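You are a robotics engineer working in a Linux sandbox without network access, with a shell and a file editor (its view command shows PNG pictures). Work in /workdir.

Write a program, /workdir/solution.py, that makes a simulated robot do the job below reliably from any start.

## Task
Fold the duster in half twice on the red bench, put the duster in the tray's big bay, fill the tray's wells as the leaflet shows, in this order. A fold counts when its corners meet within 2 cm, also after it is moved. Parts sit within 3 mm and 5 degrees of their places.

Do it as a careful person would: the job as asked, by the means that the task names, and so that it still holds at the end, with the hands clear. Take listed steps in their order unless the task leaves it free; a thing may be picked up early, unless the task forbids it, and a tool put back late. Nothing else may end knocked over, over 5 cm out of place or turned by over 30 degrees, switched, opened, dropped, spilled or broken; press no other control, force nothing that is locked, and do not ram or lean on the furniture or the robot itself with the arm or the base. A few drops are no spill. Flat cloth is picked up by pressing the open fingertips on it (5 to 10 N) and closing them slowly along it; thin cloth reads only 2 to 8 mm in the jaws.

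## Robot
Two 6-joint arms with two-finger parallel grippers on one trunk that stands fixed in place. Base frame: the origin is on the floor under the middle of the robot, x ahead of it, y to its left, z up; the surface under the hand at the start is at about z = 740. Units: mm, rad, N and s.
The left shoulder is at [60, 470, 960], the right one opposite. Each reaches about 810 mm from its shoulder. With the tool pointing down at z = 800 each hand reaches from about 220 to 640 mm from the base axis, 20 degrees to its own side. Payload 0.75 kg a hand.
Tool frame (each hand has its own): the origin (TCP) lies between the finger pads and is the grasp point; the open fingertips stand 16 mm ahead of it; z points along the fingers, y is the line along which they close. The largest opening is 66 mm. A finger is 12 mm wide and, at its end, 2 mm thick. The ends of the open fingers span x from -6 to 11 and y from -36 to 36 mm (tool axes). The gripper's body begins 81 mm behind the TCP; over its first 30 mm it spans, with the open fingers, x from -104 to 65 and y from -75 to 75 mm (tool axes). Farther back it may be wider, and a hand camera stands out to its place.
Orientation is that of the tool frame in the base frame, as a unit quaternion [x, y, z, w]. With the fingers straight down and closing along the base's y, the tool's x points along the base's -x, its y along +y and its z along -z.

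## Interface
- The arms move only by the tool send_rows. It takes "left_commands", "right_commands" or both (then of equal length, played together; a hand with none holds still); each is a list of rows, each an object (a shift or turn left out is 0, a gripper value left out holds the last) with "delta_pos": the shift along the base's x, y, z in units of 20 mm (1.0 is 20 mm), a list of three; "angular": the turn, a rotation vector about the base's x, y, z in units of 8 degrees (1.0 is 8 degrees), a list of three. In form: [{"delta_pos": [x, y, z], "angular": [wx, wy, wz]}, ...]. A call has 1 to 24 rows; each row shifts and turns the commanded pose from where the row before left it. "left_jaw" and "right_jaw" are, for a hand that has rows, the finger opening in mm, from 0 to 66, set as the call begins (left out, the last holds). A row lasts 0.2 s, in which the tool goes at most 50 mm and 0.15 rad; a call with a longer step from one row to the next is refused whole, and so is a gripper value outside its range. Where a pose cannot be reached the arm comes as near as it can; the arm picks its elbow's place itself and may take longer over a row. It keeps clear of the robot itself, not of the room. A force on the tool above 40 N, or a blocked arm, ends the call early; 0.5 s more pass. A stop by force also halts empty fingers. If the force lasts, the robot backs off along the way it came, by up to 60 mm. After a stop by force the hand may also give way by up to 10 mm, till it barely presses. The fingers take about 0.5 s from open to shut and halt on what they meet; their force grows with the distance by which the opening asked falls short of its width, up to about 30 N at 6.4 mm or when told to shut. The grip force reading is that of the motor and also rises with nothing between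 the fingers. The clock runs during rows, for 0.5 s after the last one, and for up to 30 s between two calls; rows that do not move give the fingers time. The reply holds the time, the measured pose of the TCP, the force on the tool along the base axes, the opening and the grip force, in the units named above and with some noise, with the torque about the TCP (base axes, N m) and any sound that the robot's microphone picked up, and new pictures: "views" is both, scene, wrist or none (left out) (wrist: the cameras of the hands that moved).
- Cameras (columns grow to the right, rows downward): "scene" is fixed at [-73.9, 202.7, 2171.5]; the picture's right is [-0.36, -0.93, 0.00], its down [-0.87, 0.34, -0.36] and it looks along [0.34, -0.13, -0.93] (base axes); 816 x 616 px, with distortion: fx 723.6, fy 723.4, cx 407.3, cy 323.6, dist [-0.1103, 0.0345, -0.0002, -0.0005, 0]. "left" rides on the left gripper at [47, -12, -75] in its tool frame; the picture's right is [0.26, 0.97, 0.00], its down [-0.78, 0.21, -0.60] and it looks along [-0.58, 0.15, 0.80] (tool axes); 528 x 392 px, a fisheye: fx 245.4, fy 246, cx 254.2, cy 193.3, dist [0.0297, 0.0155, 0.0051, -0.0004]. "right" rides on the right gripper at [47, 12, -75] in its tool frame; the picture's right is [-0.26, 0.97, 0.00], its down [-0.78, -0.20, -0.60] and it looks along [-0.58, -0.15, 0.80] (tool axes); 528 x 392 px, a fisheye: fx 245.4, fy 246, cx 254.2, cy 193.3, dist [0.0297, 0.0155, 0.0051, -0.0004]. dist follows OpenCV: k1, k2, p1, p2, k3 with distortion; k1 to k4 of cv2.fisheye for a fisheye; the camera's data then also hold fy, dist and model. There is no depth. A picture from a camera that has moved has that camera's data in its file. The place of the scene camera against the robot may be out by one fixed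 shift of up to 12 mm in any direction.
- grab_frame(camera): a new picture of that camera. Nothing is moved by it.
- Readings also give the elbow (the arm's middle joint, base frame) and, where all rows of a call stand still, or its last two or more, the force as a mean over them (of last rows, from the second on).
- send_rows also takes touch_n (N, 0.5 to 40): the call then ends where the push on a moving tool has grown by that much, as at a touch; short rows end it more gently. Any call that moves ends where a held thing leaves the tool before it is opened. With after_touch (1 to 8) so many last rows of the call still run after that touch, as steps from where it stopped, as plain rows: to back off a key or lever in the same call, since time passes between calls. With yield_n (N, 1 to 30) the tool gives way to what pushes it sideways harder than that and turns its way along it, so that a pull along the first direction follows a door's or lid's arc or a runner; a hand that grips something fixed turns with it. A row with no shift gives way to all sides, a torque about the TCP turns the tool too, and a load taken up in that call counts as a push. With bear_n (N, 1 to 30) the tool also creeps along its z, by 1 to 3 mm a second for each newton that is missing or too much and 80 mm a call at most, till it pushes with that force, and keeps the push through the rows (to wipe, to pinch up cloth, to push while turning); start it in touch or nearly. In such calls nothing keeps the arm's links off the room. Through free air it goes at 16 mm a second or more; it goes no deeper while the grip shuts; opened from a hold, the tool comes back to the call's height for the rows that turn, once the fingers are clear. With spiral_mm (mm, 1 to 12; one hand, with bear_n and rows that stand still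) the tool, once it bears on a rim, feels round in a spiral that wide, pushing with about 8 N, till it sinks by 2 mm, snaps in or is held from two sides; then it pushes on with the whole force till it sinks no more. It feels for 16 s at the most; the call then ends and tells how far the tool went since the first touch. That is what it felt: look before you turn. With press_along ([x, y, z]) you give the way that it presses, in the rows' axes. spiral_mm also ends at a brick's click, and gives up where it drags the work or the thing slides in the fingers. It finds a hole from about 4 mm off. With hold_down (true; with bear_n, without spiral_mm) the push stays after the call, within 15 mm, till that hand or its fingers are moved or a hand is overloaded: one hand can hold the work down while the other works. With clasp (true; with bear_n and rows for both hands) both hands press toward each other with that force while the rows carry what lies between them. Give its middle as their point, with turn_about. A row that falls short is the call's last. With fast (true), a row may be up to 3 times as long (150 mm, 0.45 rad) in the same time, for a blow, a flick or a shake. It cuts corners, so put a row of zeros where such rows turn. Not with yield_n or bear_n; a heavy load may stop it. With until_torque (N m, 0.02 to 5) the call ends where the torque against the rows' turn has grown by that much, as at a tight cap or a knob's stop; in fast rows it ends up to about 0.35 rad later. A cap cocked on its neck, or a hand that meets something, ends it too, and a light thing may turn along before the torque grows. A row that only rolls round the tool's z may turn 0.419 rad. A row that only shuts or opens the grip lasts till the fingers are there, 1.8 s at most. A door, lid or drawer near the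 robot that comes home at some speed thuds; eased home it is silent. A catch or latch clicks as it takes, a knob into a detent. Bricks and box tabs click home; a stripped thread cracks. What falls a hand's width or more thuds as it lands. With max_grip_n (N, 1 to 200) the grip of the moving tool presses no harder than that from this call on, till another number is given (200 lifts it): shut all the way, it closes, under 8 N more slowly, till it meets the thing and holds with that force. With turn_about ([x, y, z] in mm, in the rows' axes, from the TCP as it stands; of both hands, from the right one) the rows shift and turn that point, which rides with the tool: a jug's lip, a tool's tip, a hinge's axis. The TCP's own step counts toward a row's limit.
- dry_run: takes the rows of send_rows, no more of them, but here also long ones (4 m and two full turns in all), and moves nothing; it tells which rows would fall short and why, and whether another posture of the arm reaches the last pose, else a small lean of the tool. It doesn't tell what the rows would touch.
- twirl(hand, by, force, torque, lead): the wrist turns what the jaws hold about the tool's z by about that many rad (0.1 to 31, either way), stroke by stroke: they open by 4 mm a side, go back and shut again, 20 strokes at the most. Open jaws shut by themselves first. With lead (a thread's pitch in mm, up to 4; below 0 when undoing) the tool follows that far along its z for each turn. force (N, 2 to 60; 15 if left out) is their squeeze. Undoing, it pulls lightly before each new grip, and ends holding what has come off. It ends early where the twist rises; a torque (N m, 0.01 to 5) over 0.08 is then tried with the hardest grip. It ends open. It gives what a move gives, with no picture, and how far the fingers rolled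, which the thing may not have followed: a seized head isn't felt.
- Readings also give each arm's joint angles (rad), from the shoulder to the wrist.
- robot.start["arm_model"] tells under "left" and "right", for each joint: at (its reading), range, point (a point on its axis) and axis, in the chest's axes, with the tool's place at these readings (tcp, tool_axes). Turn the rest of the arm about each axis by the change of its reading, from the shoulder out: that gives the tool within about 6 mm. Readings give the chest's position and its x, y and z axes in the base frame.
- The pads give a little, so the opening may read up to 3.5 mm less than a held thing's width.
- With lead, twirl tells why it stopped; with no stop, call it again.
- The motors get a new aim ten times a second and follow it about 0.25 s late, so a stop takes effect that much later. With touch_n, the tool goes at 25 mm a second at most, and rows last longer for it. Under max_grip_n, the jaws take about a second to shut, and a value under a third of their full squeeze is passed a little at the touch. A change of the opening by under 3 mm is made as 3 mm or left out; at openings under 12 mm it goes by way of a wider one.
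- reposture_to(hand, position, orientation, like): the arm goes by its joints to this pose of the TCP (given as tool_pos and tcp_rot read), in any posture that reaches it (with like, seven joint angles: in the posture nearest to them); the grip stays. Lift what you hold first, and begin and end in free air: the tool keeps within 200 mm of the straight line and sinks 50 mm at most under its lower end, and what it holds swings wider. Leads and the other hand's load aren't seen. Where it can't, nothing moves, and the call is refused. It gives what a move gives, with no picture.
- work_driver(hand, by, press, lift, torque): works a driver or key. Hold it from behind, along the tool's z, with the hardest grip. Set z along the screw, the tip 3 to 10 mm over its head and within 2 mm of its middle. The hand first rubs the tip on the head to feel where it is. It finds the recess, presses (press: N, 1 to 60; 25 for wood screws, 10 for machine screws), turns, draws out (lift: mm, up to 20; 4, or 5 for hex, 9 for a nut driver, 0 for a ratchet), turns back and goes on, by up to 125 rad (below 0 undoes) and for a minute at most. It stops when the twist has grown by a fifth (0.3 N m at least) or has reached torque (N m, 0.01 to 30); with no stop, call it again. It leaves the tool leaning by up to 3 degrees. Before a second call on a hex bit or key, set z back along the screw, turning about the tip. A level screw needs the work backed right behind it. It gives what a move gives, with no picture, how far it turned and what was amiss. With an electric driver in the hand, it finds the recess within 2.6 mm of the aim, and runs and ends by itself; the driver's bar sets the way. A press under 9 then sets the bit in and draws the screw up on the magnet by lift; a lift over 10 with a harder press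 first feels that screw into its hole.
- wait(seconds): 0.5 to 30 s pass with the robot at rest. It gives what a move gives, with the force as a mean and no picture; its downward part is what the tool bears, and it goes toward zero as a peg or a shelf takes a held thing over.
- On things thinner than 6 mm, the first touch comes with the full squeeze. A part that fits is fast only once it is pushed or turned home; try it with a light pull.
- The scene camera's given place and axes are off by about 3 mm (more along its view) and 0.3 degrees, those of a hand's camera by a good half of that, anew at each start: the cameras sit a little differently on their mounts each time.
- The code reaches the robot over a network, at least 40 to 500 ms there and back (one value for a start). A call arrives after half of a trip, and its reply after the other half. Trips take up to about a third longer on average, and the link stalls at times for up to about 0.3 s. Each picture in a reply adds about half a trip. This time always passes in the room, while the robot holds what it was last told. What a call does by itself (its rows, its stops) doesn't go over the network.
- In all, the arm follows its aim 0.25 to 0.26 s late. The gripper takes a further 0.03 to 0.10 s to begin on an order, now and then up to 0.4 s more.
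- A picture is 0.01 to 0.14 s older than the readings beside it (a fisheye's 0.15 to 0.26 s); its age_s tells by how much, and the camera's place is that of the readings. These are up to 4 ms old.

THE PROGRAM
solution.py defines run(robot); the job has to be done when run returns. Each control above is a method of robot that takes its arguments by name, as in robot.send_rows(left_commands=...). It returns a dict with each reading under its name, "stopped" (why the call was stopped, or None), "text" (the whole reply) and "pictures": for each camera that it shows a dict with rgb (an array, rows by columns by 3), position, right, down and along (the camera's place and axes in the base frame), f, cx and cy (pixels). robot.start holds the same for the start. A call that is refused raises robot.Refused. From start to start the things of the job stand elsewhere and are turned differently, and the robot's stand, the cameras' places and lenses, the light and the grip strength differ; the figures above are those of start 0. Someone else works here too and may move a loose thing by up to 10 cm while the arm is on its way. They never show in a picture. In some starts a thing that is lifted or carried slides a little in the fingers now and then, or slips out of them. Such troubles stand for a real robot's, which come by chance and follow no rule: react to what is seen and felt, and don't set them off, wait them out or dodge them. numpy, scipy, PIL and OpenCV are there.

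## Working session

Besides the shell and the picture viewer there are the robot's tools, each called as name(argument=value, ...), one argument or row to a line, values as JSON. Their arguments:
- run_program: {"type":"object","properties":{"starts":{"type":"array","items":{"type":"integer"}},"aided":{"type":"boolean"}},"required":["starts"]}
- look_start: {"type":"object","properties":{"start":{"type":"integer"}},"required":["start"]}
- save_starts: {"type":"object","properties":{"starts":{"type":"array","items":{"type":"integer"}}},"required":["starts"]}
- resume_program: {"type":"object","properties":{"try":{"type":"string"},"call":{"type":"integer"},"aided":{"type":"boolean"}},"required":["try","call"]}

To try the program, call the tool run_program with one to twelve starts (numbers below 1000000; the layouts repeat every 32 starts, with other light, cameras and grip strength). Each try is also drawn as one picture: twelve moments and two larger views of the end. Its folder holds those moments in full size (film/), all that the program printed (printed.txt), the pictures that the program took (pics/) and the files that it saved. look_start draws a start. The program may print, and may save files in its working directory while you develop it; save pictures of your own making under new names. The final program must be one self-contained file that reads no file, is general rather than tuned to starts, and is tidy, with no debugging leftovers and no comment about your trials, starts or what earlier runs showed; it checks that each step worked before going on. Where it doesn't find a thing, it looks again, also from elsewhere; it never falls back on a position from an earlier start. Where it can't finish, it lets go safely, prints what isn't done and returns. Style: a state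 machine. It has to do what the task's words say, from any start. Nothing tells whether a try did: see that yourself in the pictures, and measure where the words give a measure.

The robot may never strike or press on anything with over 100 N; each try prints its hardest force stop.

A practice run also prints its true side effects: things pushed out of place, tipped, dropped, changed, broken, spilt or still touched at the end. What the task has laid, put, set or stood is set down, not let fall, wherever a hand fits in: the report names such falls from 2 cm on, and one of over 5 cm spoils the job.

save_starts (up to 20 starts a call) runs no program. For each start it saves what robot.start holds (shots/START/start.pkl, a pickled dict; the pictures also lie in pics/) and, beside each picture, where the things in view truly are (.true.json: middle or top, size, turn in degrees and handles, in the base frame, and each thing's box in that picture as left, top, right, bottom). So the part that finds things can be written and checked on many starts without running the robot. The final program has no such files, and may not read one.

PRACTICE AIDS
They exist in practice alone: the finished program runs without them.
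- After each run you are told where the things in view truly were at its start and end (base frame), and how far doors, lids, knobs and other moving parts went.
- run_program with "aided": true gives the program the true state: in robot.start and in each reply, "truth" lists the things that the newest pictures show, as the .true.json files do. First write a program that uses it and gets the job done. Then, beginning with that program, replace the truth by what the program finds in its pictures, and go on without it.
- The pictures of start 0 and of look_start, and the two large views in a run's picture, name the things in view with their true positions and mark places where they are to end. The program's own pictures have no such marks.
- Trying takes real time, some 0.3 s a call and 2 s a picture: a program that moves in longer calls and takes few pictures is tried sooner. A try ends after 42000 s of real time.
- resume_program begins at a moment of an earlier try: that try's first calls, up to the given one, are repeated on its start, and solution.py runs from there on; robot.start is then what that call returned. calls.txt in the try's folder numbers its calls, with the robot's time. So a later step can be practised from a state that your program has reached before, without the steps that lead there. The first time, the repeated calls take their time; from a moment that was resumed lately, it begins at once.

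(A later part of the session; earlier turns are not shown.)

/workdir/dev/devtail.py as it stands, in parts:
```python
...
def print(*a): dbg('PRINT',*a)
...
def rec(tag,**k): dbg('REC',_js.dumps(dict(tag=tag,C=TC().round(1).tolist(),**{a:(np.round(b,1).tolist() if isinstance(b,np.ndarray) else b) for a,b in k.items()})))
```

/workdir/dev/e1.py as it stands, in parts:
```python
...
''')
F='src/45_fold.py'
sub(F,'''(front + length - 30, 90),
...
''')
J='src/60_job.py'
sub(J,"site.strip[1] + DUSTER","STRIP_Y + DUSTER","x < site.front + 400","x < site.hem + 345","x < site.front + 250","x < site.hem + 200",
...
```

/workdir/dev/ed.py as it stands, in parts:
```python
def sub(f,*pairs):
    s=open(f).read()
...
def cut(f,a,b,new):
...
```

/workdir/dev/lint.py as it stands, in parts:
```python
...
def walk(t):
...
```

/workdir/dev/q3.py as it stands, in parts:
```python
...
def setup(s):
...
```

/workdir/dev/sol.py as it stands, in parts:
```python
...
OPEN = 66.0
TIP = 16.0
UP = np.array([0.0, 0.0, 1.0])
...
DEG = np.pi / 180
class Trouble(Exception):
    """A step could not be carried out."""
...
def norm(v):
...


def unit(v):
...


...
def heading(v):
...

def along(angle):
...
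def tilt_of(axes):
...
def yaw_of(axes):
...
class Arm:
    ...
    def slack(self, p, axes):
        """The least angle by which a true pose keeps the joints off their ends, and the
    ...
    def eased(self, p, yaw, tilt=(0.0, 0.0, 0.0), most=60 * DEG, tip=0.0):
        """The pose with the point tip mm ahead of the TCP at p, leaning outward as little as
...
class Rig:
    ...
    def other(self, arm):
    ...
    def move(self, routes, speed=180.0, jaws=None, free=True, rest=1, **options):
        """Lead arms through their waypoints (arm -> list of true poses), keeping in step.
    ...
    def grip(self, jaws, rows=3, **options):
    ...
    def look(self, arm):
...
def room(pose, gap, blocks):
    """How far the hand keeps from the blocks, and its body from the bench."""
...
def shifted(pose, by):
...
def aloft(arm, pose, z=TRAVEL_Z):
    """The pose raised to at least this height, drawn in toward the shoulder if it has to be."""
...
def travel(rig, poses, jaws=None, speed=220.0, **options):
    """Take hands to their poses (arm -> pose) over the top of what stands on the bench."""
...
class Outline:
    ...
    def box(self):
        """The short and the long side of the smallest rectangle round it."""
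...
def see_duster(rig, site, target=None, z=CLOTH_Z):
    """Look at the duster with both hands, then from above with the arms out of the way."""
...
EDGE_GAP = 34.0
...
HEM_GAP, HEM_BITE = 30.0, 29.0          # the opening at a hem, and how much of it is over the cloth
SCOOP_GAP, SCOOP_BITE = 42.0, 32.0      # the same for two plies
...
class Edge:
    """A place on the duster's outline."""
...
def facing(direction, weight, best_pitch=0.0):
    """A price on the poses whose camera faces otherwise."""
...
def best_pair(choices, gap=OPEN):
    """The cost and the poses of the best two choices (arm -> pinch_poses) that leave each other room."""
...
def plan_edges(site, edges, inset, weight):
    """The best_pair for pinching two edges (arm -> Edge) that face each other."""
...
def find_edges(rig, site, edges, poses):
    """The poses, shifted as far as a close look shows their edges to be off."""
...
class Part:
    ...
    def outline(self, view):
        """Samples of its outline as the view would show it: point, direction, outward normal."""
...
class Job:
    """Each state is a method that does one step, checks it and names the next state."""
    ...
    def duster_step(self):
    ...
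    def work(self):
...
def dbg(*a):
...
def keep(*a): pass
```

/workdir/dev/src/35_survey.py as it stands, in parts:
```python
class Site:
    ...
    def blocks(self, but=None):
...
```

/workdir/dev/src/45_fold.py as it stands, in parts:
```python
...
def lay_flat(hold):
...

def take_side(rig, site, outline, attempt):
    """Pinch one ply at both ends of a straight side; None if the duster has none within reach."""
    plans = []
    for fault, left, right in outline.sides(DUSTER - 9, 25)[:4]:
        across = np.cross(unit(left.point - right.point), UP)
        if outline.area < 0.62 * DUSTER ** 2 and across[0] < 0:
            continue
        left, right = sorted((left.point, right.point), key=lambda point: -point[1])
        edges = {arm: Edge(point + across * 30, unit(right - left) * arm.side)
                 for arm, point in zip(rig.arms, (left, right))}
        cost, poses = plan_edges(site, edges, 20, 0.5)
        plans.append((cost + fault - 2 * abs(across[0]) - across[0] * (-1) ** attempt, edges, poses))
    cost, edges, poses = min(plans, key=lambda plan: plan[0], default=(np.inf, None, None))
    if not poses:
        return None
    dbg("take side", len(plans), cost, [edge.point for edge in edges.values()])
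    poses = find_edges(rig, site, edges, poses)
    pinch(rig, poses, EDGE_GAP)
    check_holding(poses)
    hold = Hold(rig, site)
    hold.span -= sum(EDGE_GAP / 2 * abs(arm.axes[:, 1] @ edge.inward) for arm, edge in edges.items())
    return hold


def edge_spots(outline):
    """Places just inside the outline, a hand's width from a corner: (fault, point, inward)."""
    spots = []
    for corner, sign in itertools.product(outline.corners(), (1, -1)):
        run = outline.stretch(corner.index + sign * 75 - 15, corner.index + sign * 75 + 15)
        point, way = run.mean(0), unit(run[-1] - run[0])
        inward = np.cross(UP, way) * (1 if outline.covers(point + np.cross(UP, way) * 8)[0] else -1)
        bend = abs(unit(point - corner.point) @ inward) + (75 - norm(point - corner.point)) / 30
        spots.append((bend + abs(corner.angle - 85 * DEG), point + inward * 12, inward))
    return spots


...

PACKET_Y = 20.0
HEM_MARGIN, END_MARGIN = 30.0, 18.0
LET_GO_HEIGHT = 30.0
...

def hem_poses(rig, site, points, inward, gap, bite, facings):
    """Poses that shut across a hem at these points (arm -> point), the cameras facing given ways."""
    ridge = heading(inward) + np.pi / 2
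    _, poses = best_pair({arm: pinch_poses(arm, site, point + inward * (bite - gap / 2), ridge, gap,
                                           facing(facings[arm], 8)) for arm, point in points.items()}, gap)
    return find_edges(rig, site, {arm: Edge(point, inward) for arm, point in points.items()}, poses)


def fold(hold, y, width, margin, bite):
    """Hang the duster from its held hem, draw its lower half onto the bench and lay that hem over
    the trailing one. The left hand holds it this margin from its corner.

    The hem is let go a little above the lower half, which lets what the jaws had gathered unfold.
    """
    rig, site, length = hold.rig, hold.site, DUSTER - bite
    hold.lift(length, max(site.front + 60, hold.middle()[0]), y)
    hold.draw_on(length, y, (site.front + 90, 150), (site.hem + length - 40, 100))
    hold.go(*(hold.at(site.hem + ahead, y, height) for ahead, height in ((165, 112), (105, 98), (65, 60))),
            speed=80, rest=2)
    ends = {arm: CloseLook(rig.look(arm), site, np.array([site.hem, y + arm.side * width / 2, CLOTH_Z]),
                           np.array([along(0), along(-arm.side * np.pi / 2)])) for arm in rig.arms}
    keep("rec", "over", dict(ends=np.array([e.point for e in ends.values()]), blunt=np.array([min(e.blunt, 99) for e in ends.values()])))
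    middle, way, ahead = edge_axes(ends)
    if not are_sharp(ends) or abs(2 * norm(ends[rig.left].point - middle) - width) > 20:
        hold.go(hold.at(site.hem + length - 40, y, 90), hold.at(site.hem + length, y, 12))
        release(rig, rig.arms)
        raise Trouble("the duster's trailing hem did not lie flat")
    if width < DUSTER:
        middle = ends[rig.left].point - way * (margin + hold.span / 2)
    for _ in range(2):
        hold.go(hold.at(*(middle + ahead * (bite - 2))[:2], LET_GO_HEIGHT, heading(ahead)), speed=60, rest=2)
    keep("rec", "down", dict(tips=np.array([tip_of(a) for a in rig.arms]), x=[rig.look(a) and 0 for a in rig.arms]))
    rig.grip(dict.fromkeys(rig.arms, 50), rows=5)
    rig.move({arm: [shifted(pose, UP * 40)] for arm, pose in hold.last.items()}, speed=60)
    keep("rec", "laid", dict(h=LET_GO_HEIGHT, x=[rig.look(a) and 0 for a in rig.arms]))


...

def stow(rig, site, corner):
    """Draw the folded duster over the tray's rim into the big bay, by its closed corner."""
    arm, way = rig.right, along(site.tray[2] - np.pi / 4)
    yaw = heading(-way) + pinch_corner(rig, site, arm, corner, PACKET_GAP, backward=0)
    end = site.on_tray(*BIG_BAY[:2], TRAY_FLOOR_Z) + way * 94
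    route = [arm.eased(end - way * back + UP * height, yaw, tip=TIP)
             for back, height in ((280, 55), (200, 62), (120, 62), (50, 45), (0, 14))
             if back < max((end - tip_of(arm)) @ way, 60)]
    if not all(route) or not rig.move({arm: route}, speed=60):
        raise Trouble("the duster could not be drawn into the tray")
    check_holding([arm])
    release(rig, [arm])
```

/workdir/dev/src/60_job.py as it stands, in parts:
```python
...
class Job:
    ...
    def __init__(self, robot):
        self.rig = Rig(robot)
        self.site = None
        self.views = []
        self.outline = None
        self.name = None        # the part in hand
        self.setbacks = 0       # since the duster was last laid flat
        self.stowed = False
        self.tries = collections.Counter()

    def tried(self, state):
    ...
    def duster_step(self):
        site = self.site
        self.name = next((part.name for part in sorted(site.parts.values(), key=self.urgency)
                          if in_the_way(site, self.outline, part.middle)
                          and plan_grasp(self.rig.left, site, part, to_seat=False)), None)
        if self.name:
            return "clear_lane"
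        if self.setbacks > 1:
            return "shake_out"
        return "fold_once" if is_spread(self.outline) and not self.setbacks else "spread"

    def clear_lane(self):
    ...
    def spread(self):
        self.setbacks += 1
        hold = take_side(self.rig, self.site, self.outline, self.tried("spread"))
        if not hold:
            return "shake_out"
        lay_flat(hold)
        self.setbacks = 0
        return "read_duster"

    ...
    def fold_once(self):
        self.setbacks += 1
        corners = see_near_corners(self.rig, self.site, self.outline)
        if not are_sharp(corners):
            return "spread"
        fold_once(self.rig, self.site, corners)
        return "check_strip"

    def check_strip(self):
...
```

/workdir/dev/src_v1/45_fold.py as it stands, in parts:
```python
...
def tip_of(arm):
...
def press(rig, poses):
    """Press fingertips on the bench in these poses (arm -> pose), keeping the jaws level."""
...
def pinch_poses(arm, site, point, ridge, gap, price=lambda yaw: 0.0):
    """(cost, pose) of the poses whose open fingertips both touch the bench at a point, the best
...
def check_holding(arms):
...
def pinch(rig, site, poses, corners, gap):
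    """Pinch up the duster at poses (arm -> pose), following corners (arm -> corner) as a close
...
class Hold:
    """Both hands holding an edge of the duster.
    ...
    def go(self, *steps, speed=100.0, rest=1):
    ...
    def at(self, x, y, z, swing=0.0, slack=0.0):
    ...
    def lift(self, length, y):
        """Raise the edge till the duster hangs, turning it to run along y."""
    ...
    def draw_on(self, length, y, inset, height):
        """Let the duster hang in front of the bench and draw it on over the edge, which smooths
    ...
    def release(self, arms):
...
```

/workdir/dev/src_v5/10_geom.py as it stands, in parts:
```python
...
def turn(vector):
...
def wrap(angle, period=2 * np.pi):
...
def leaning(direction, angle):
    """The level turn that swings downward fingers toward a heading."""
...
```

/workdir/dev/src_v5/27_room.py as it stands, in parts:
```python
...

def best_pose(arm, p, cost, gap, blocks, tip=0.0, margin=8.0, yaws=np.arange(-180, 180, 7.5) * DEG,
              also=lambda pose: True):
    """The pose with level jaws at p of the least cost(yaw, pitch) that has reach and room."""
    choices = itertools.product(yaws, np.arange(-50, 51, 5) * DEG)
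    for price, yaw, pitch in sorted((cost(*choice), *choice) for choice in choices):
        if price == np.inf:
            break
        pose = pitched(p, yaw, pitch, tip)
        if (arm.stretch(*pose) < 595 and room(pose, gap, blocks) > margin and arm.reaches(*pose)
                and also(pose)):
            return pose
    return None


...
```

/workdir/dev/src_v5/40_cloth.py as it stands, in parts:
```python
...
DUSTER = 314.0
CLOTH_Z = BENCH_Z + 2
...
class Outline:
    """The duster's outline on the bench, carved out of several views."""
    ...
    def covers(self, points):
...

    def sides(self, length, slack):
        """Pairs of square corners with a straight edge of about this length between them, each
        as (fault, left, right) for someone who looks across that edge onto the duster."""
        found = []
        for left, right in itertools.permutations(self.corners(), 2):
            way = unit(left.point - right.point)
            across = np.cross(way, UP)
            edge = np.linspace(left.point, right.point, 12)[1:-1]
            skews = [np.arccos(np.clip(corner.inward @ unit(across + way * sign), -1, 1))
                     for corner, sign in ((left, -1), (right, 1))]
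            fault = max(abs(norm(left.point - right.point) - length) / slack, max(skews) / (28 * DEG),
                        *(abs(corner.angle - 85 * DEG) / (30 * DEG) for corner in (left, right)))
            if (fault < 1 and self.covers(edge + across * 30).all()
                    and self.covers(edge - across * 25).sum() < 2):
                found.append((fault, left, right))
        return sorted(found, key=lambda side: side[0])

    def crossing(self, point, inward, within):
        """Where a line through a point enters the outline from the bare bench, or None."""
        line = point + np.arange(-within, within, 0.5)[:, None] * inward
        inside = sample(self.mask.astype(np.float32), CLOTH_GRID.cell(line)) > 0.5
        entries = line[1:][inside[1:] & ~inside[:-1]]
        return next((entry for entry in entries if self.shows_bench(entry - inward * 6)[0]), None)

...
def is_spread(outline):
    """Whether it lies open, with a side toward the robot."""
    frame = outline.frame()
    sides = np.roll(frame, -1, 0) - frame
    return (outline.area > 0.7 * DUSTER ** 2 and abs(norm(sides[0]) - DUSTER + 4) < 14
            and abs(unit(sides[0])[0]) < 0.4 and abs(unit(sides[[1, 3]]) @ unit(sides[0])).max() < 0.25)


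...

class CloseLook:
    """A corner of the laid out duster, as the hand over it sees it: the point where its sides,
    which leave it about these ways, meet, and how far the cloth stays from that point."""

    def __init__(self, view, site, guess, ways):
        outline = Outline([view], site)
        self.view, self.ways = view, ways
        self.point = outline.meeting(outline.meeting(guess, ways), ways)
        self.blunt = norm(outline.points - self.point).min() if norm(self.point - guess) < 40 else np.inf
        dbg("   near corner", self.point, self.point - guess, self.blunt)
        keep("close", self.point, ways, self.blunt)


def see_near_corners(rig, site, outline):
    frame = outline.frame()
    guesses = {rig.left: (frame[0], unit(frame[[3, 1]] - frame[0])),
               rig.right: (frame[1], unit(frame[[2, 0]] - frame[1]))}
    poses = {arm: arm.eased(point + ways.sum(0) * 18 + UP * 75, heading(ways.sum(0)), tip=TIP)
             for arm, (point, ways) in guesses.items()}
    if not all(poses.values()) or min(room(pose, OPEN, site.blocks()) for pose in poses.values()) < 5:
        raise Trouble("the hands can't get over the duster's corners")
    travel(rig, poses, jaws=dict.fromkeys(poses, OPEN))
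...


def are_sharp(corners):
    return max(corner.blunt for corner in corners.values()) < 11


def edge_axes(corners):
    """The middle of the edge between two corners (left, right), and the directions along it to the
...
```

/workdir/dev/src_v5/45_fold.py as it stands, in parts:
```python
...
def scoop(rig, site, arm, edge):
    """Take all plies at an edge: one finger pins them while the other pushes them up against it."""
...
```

```bash
cd /workdir/dev; cp -r src src_v6; cat > e2.py <<'E'
from ed import *
f='src/40_cloth.py'
cut(f,'    def sides(self','    def crossing','')
cut(f,'class CloseLook','def see_near_corners','''class CloseLook:
    """A corner of the laid out duster, whose sides leave it about these ways, as the hand over it
    sees it: its tip, and how much of a square corner is missing there."""

    def __init__(self, view, site, guess, ways):
        points, inward = Outline([view], site).points, unit(ways.sum(0))
        points = points[norm(points - guess) < 65]
        if len(points) < 20:
            raise Trouble("the duster's corner is not where it should be")
        depth = points @ inward - (points @ inward).min()
        self.ways = ways
        self.point = points[depth < 2].mean(0) - inward * 2
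        self.blunt = np.ptp(points[depth < 7] @ np.cross(inward, UP)) / 2 - 7
        dbg("   near corner", self.point, self.point - guess, self.blunt)


''')
sub(f,'''def are_sharp(corners):
    return max(corner.blunt for corner in corners.values()) < 11''','''def are_sharp(corners, within=9.0):
    return max(corner.blunt for corner in corners.values()) < within''',
'outline.area > 0.7 * DUSTER ** 2 and abs(norm(sides[0]) - DUSTER + 4) < 14','outline.area > 0.62 * DUSTER ** 2 and abs(norm(sides[0]) - DUSTER + 5) < 15')
f='src/45_fold.py'
cut(f,'def take_side','def edge_spots','''def take_side(rig, site, outline, attempt):
    """Pinch one ply at both ends of a straight side; None if the duster has none within reach.

    A side that is too short is stretched a little, which draws its pleats out.
    """
    frame, plans = outline.frame(), []
    blunt = norm(outline.points - frame[:, None]).min(1)
    for i in (0, 1, 3) if outline.area > 0.55 * DUSTER ** 2 else (0,):
        ends = frame[[i, i - 3]]
        across, short = np.cross(unit(ends[0] - ends[1]), UP), DUSTER - 6 - norm(ends[0] - ends[1])
        fault = abs(short) / 25 + blunt[[i, i - 3]].max() / 20
        if fault > 3 or not outline.covers(np.linspace(*ends, 12)[1:-1] + across * 30).all():
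            continue
        left, right = sorted(ends, key=lambda point: -point[1])
        edges = {arm: Edge(point + across * 34, unit(right - left) * arm.side)
                 for arm, point in zip(rig.arms, (left, right))}
        cost, poses = plan_edges(site, edges, 20, 0.5)
        plans.append((cost / 2 + fault - abs(across[0]) * (-1) ** attempt / 2, short, edges, poses))
    _, short, edges, poses = min(plans, key=lambda plan: plan[0], default=[None] * 4)
    if not poses or outline.area < 0.42 * DUSTER ** 2:
        return None
    dbg("take side", [plan[:2] for plan in plans], [edge.point for edge in edges.values()])
    poses = find_edges(rig, site, edges, poses)
    pinch(rig, poses, EDGE_GAP)
    check_holding(poses)
    hold = Hold(rig, site)
    hold.span += np.clip(short, 0, 25) - sum(EDGE_GAP / 2 * abs(arm.axes[:, 1] @ edge.inward)
                                             for arm, edge in edges.items())
    return hold


''')
cut(f,'PACKET_Y =','def hem_poses','''HEM_MARGIN, END_MARGIN = 36.0, 24.0     # from a corner to the hand that holds it
STAGGER = 5.0           # of the first fold's plies, against what the second fold makes them slide
WIPE_GAP = 22.0


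''')
cut(f,'def fold(hold','def stow','''def drop_hem(hold):
    """Open the jaws a little above the cloth, which lets what they had gathered unfold."""
    hold.rig.grip(dict.fromkeys(hold.last, 50), rows=5)
    hold.rig.move({arm: [aloft(arm, shifted(pose, UP * 40), 0)] for arm, pose in hold.last.items()}, speed=60)


def fold_once(rig, site, corners):
    """Hang the spread duster from its near hem, draw its lower half onto the bench and lay the
    held hem over the trailing one."""
    (_, way, ahead), length, y = edge_axes(corners), DUSTER - HEM_BITE, site.strip_y
    points = {arm: corner.point - way * arm.side * HEM_MARGIN for arm, corner in corners.items()}
    keep("rec", "before", dict(margin=HEM_MARGIN))
    pinch(rig, hem_poses(rig, site, points, ahead, HEM_GAP, HEM_BITE, {arm: -way * arm.side for arm in points}),
          HEM_GAP)
    check_holding(rig.arms)
    hold = Hold(rig, site, DUSTER - 2 * HEM_MARGIN - 5)
    hold.lift(length, max(site.front + 60, hold.middle()[0]), y)
    hold.draw_on(length, y, (site.front + 90, 150), (site.hem + length - 40, 100))
    hold.go(*(hold.at(site.hem + ahead, y, height) for ahead, height in ((165, 112), (105, 98), (65, 60))),
            speed=80, rest=2)
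    ends = {arm: CloseLook(rig.look(arm), site, np.array([site.hem, y + arm.side * DUSTER / 2, CLOTH_Z]),
                           np.array([along(0), along(-arm.side * np.pi / 2)])) for arm in rig.arms}
    keep("rec", "over", dict(ends=np.array([e.point for e in ends.values()]), blunt=np.array([min(e.blunt, 99) for e in ends.values()])))
    middle, way, ahead = edge_axes(ends)
    if not are_sharp(ends) or abs(2 * norm(ends[rig.left].point - middle) - DUSTER + 6) > 20:
        hold.go(hold.at(site.hem + length - 40, y, 90), hold.at(site.hem + length, y, 12))
        release(rig, rig.arms)
        raise Trouble("the duster's trailing hem did not lie flat")
    for _ in range(2):
        hold.go(hold.at(*(middle + ahead * (HEM_BITE - 4) + way * STAGGER)[:2], 30, heading(ahead)), speed=60, rest=2)
    drop_hem(hold)
    keep("rec", "laid", dict(h=30, x=[rig.look(a) and 0 for a in rig.arms]))


def fold_again(rig, site, corners):
    """Lift the once folded duster's right end, draw its left end into the reach of both hands
    and lay the one on the other."""
    (_, way, ahead), corner = edge_axes(corners), corners[rig.right].point
    points = {rig.left: corner + ahead * END_MARGIN, rig.right: corner + ahead * (DUSTER / 2 - 17)}
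    keep("rec", "strip", dict(margin=END_MARGIN))
    scoop(rig, hem_poses(rig, site, points, way, SCOOP_GAP, SCOOP_BITE, dict.fromkeys(points, ahead)), way)
    check_holding(rig.arms)
    hold = Hold(rig, site, norm(points[rig.left] - points[rig.right]) - 2)

    def over(tail, short, height):
        spot = tail + ahead * (END_MARGIN + hold.span / 2) - way * short
        return hold.at(*spot[:2], height, heading(way))

    tail = corner + way * 185
    hold.go(*(over(tail, *step) for step in ((160, 70), (195, 150), (150, 130), (105, 100), (68, 60))),
            speed=80, rest=2)
    seen = CloseLook(rig.look(rig.left), site, tail, np.array([ahead, -way]))
    keep("rec", "over", dict(ends=seen.point, blunt=np.array([seen.blunt]), x=rig.look(rig.right) and 0, gaps=[a.gap for a in rig.arms]))
    for height in (25, LET_GO_HEIGHT):
        hold.go(over(seen.point, SCOOP_BITE + 3, height), speed=60, rest=2)
    keep("rec", "down2", dict(tips=np.array([tip_of(a) for a in rig.arms]), x=[rig.look(a) and 0 for a in rig.arms]))
    rig.grip(dict.fromkeys(rig.arms, 18), rows=4)
    stroke = [over(seen.point, -12, LET_GO_HEIGHT - 2), over(seen.point, -12, 55)]
    rig.move({arm: [step[arm] for step in stroke] for arm in rig.arms}, speed=50)
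    keep("rec", "laid", dict(h=LET_GO_HEIGHT, x=[rig.look(a) and 0 for a in rig.arms]))


def smooth(rig, site, corner, inward):
    """Stroke the twice folded duster's open corner flat, while the right hand holds it down."""
    arm, holder = rig.arms
    stroke = -inward * 90
    _, poses = best_pair({
        arm: [(cost, pose) for cost, pose in pinch_poses(arm, site, corner + inward * 76, heading(inward), WIPE_GAP,
                                                         facing(inward, 0.3, 21 * DEG))
              if room(shifted(pose, stroke), WIPE_GAP, site.blocks()) > 5],
        holder: pinch_poses(holder, site, corner + inward * 170, heading(inward), 14)}, WIPE_GAP)
    if not poses:
        raise Trouble("the hands have no room to smooth the duster")
    travel(rig, {arm: shifted(poses[arm], UP * 30 - inward * 20), holder: shifted(poses[holder], UP * 30)},
           jaws={arm: WIPE_GAP, holder: 14})
    press(rig, {holder: shifted(poses[holder], UP * 2)})
    rig.move({arm: [shifted(poses[arm], step) for step in (UP * 22, UP * 3, stroke + UP * 3, stroke + UP * 50)]},
             speed=50)
    dbg("   smoothed", [(round(yaw_of(p[1]) / DEG), round(norm(tilt_of(p[1])) / DEG)) for p in poses.values()])
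    rig.move({holder: [shifted(poses[holder], UP * 50)]}, speed=80)


''')
f='src/60_job.py'
sub(f,'''        if self.setbacks > 1:
            return "shake_out"
        return "fold_once" if is_spread(self.outline) and not self.setbacks else "spread"
''','''        if self.setbacks > 5:
            return "shake_out"
        return "fold_once" if is_spread(self.outline) and not self.balked else "spread"
''','''        self.setbacks += 1
        hold = take_side(self.rig, self.site, self.outline, self.tried("spread"))
        if not hold:
            return "shake_out"
        lay_flat(hold)
        self.setbacks = 0
''','''        self.setbacks, self.balked = self.setbacks + 1, False
        hold = take_side(self.rig, self.site, self.outline, self.tried("spread") - 1)
        if not hold:
            return "shake_out"
        lay_flat(hold)
''','''        self.setbacks = 0
        lay_flat(shake''','''        self.setbacks, self.balked = 0, False
        lay_flat(shake''','''        self.setbacks += 1
        corners = see''','''        self.setbacks, self.balked = self.setbacks + 1, True
        corners = see''','''        fold_once(self.rig, self.site, corners)
''','''        fold_once(self.rig, self.site, corners)
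        self.setbacks = 0
''','''        self.setbacks = 0       # since the duster was last laid flat
''','''        self.setbacks = 0       # since the duster was last shaken out or folded
        self.balked = False     # whether a fold has been tried on it as it lies
''','''        if not are_sharp(corners):
            return "spread"
        fold_again(self.rig, self.site, corners[self.rig.right])''','''        if not are_sharp(corners, 12):
            return "spread"
        fold_again(self.rig, self.site, corners)''')
E
python e2.py; ./build.sh; grep -n -B1 -A6 "def strip_y\|def hem\|def lane" src/35_survey.py
cat > q6.py <<'E'
from q3 import *
import time
for st,dx,dy,rot in ((22,0,0,0),(22,-8,12,4),(22,10,12,-4),(0,-8,-12,-4),(4,0,0,0),(9,0,0,0),(9,8,12,3)):
  g,site,d,T=setup(st);L,R=g.arms;ahead=along(rot*DEG);way=inward=np.cross(UP,ahead);K=np.array([site.hem+dx,site.strip_y-157+dy,742]);t=time.time()
  pts={L:K+ahead*24,R:K+ahead*140}
  _,poses=best_pair({a:pinch_poses(a,site,p+inward*11,heading(ahead),42,facing(ahead,8)) for a,p in pts.items()},42)
  D=lambda P:P and ' '.join('%d/%d>%d'%(yaw_of(p[1])/DEG,norm(tilt_of(p[1]))/DEG,heading(p[1][:,2])/DEG) for p in P.values())
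  out=[D(poses)]
  if poses:
    for a in g.arms: a.p,a.axes=a.aim=shifted(poses[a],inward*21+UP*20)
    h=Hold(g,site,114);tail=K+way*185
    try:
      for s,z in ((160, 70), (195, 150), (150, 130), (105, 100), (68, 60),(35,25),(35,12),(-12,10),(-12,55)):
        P=h.at(*(tail+ahead*81-way*s)[:2],z,heading(way))
        if z in(150,12,10): out.append(D(P))
    except Trouble as e: out.append(f'FAIL {s} {z}')
  K=tail;inward=along((rot-45)*DEG)
  _, poses = best_pair({L:[(c,p) for c,p in pinch_poses(L,site,K+inward*76,heading(inward),22,facing(inward,.3,21*DEG)) if room(shifted(p,-inward*90),22,site.blocks())>5],R:pinch_poses(R,site,K+inward*170,heading(inward),14)},22)
  print(st,*out,'wipe',D(poses),round(time.time()-t,1),sep=' | ')
E
python q6.py
```

```text
20-    @property
21:    def lane(self):
22-        """The y at which the duster is worked on: beside the tray, where both hands reach."""
23-        return max(45.0, to_world(self.tray, TRAY_OUTER_EDGES[:, 0])[:, 1].max() + DUSTER / 2 + 20)
24-
25-    @property
26:    def hem(self):
27-        """The x at which the duster's near hem is laid: on the bench and clear of the robot."""
28-        return max(self.front + 25, 312.0)
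29-
30-    @property
31:    def strip_y(self):
32-        """Where the once folded duster is laid for both hands to reach its right end."""
33-        return 200 - 0.4 * self.hem
34-
35-    def floor(self, p):
36-        """The height of the surface under a place."""
37-        p = to_local(self.tray, p)
22 | -12/27>-12 0/7>-180 | -11/34>-8 0/10>156 | -8/33>-17 -7/30>85 | 6/32>-22 0/42>67 | wipe | None | 3.2
22 | 4/27>4 4/7>-176 | 4/31>3 3/16>150 | 17/26>-35 6/35>88 | 3/27>-27 -38/43>70 | wipe | None | 3.4
22 | -4/34>-4 -4/0>0 | -3/34>-3 -3/6>143 | -4/38>-9 -3/29>67 | -10/36>-10 -36/45>53 | wipe | -37/27>-36 -61/21>118 | 2.4
0 | -4/27>-4 -4/7>176 | -4/33>-9 -7/8>-176 | -2/35>-14 -3/22>83 | -1/36>-4 -14/34>67 | wipe | -73/27>-73 -49/21>131 | 2.9
4 | 0/27>0 0/7>-180 | 1/34>-3 0/8>160 | 0/35>-5 -3/28>81 | 0/36>-4 -10/43>71 | wipe | -69/27>-69 -57/27>122 | 2.9
9 | -12/35>-12 0/0>0 | -11/37>-18 0/8>129 | -16/42>-5 -4/33>70 | -13/41>-6 18/46>52 | wipe | -44/27>-45 -69/27>111 | 2.3
9 | -9/41>-9 3/7>3 | -7/38>-14 3/10>89 | -5/43>-9 4/35>56 | FAIL -12 10 | wipe | -42/27>-42 -78/27>102 | 2.6
```

```bash
cd /workdir/dev; cat > e2.py <<'E'
from ed import *
f='src/45_fold.py'
sub(f,'tail = corner + way * 185','tail = corner + way * 150','((160, 70), (195, 150), (150, 130), (105, 100), (68, 60))','((130, 80), (183, 160), (145, 135), (105, 100), (68, 60))',
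'''    for height in (25, LET_GO_HEIGHT):
        hold.go(over(seen.point, SCOOP_BITE + 3, height), speed=60, rest=2)
''','''    beyond = over(seen.point, -12, LET_GO_HEIGHT)
    for rise in (15, 0):
        hold.go(both_shifted(beyond, UP * rise - way * (SCOOP_BITE + 15)), speed=60, rest=2)
''','''    stroke = [over(seen.point, -12, LET_GO_HEIGHT - 2), over(seen.point, -12, 55)]
    rig.move({arm: [step[arm] for step in stroke] for arm in rig.arms}, speed=50)
''','''    rig.move({arm: [pose, aloft(arm, shifted(pose, UP * 50), 0)] for arm, pose in beyond.items()}, speed=50)
''','heading(inward), 14)}, WIPE_GAP)','''heading(inward), 14,
                            facing(inward, 0.3, -28 * DEG))}, WIPE_GAP)''')
sub('src/27_room.py','def best_pose(','''def both_shifted(poses, by):
    return {arm: shifted(pose, by) for arm, pose in poses.items()}


def best_pose(''')
sub('q6.py','way*185','way*150','((160, 70), (195, 150), (150, 130), (105, 100), (68, 60),(35,25),(35,12),(-12,10),(-12,55))','((130, 80), (183, 160), (145, 135), (105, 100), (68, 60),(-12,10))','z in(150,12,10)','z in(160,60,10)','heading(inward),14)','heading(inward),14,facing(inward,.3,-28*DEG))',
"    except Trouble","      out.append([round(a.slack(*p),2) for a,p in both_shifted(P,-way*47).items()])\n    except Trouble")
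E
python e2.py; ./build.sh; python q6.py
cat > exp30.py <<'E'

def nudge(rig,site,K,inward,gap,push):
    arm=rig.left
    ch=pinch_poses(arm,site,K+inward*(gap/2-7),heading(inward)+np.pi/2,gap,lambda y,p:6*abs(wrap(y-heading(inward)-np.pi/2,np.pi)))
    if not ch: return dbg('no nudge')
    p,ax=ch[0][1];pose=p+UP*2,turn(leaning(heading(inward),4*DEG))@ax
    travel(rig,{arm:shifted(pose,UP*30)},jaws={arm:gap});press(rig,{arm:pose});rig.look(arm)
    for k,lead in ((.5,4),(1,0)):
        rig.move({arm:[shifted(arm.aim,inward*((push+7)/4+lead))]},jaws={arm:gap-(push+7)*k},free=False,rest=2)
    rig.look(arm);rec('pushed')
    rig.move({arm:[shifted(pose,inward*(push+7)/2+UP*50)]},speed=50)
class Job3(Job):
    def peek(s,tag,**k):
        g=s.rig;F=s.F;L=g.left;d=unit(F[2]-F[0])
        travel(g,{L:L.eased(F[0]+d*25+UP*75,heading(d),tip=TIP)},jaws={L:OPEN})
        c=CloseLook(g.look(L),s.site,F[0],unit(F[[3,1]]-F[0]));rec(tag,F=F,tip=c.point,**k);return c.point
    def fold_again(s):
        global LET_GO_HEIGHT
        LET_GO_HEIGHT=int(RNG.choice([9,15]))
        return Job.fold_again(s)
    def wipe(s,K,d):
        g=s.rig
        try: smooth(g,s.site,K,d)
        except Trouble as e: dbg('PRINT',e)
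        travel(g,{g.right:g.right.rest})
    def smooth(s):
        s.outline=see_duster(s.rig,s.site)
        if max(s.outline.box())>215: return s.duster_step()
        s.F=F=s.outline.frame();K=s.peek('F2',box=np.array(s.outline.box()));a,b=unit(F[[3,1]]-F[0]);d=unit(a+b)
        s.wipe(K,d);K=s.peek('W0')
        for n,v in enumerate(RNG.permutation(3)[:2]):
            if n: s.wipe(K,d);K=s.peek('W1')
            if v==2: nudge(s.rig,s.site,K,d,66,26)
            else:
                gap,push=((56,14),(66,22))[v]
                nudge(s.rig,s.site,K+a*14,b,gap,push);nudge(s.rig,s.site,K+b*(10+push/2),a,gap,push)
            K=s.peek('N%d'%v)
        s.outline=see_duster(s.rig,s.site);rec('seen',box=np.array(s.outline.box()))
        return 'stow'
    def check_bay(s):
        Job.check_bay(s);rec('near');return 'done'
    def read_duster(s): return 'done' if s.rig.robot.tt>LIMIT else Job.read_duster(s)
LIMIT=650
def run(robot):
    global RNG
    RNG=np.random.default_rng(int(abs(robot.start['left_tool_pos'][0])*1000+robot.start['right_tool_pos'][2]*10))
    Job3(robot).work()
E
./build.sh exp30.py; python lint.py 2>&1 | head; grep -n -A6 "^def leaning\|^def attitude" src/10_geom.py
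```

```text
22 | -12/27>-12 0/7>-180 | -11/35>-13 -1/8>160 | -8/36>-2 0/10>98 | 0/34>-10 -13/31>77 | [np.float64(0.43), np.float64(0.22)] | wipe | -81/27>-81 -45/21>135 | 2.4
22 | 4/27>4 4/7>-176 | 4/34>-7 3/11>177 | 4/27>-25 3/27>119 | 10/24>-26 -12/43>88 | [np.float64(0.26), np.float64(0.2)] | wipe | -89/21>-89 -64/27>115 | 2.7
22 | -4/34>-4 -4/0>0 | -3/34>-9 -6/6>176 | -2/36>-4 -4/11>78 | -3/37>-6 -6/36>71 | [np.float64(0.41), np.float64(0.22)] | wipe | -37/27>-36 -49/21>131 | 1.6
0 | -4/27>-4 -4/7>176 | -3/37>-26 -4/9>132 | -3/26>-9 -3/30>131 | 0/36>-16 -5/21>65 | [np.float64(0.38), np.float64(0.24)] | wipe | -73/27>-73 -49/21>131 | 1.9
4 | 0/27>0 0/7>-180 | 2/36>-23 0/12>141 | 0/36>0 0/8>81 | -6/33>-7 -7/34>81 | [np.float64(0.45), np.float64(0.22)] | wipe | -69/27>-69 -45/21>135 | 1.9
9 | -12/35>-12 0/0>0 | -11/39>-29 0/7>151 | -10/37>-8 -1/15>82 | -11/40>-16 -2/34>60 | [np.float64(0.28), np.float64(0.21)] | wipe | -44/27>-45 -57/27>122 | 1.8
9 | -9/41>-9 3/7>3 | -2/36>-29 2/18>120 | -7/35>-11 0/22>87 | -9/41>-5 0/41>60 | [np.float64(0.37), np.float64(0.11)] | wipe | -42/27>-42 -65/27>114 | 1.8
UNDEFINED fold_again LET_GO_HEIGHT
UNDEFINED fold_again RNG
UNDEFINED smooth RNG
unused ['_b64', '_time', '_zl', 'lattice', 'restore']
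unused attrs ['__getattr__']
46:def attitude(yaw, tilt=(0.0, 0.0, 0.0)):
47-    """Tool axes: pointing down, the camera facing along yaw, then tipped by a level turn."""
48-    return turn(tilt) @ rot_z(yaw) @ DOWN
49-
50-
51:def leaning(direction, angle):
52-    """The level turn that swings downward fingers toward a heading."""
53-    return along(direction - np.pi / 2) * angle
54-
55-
56-def tilt_of(axes):
57-    z = axes[:, 2]
```

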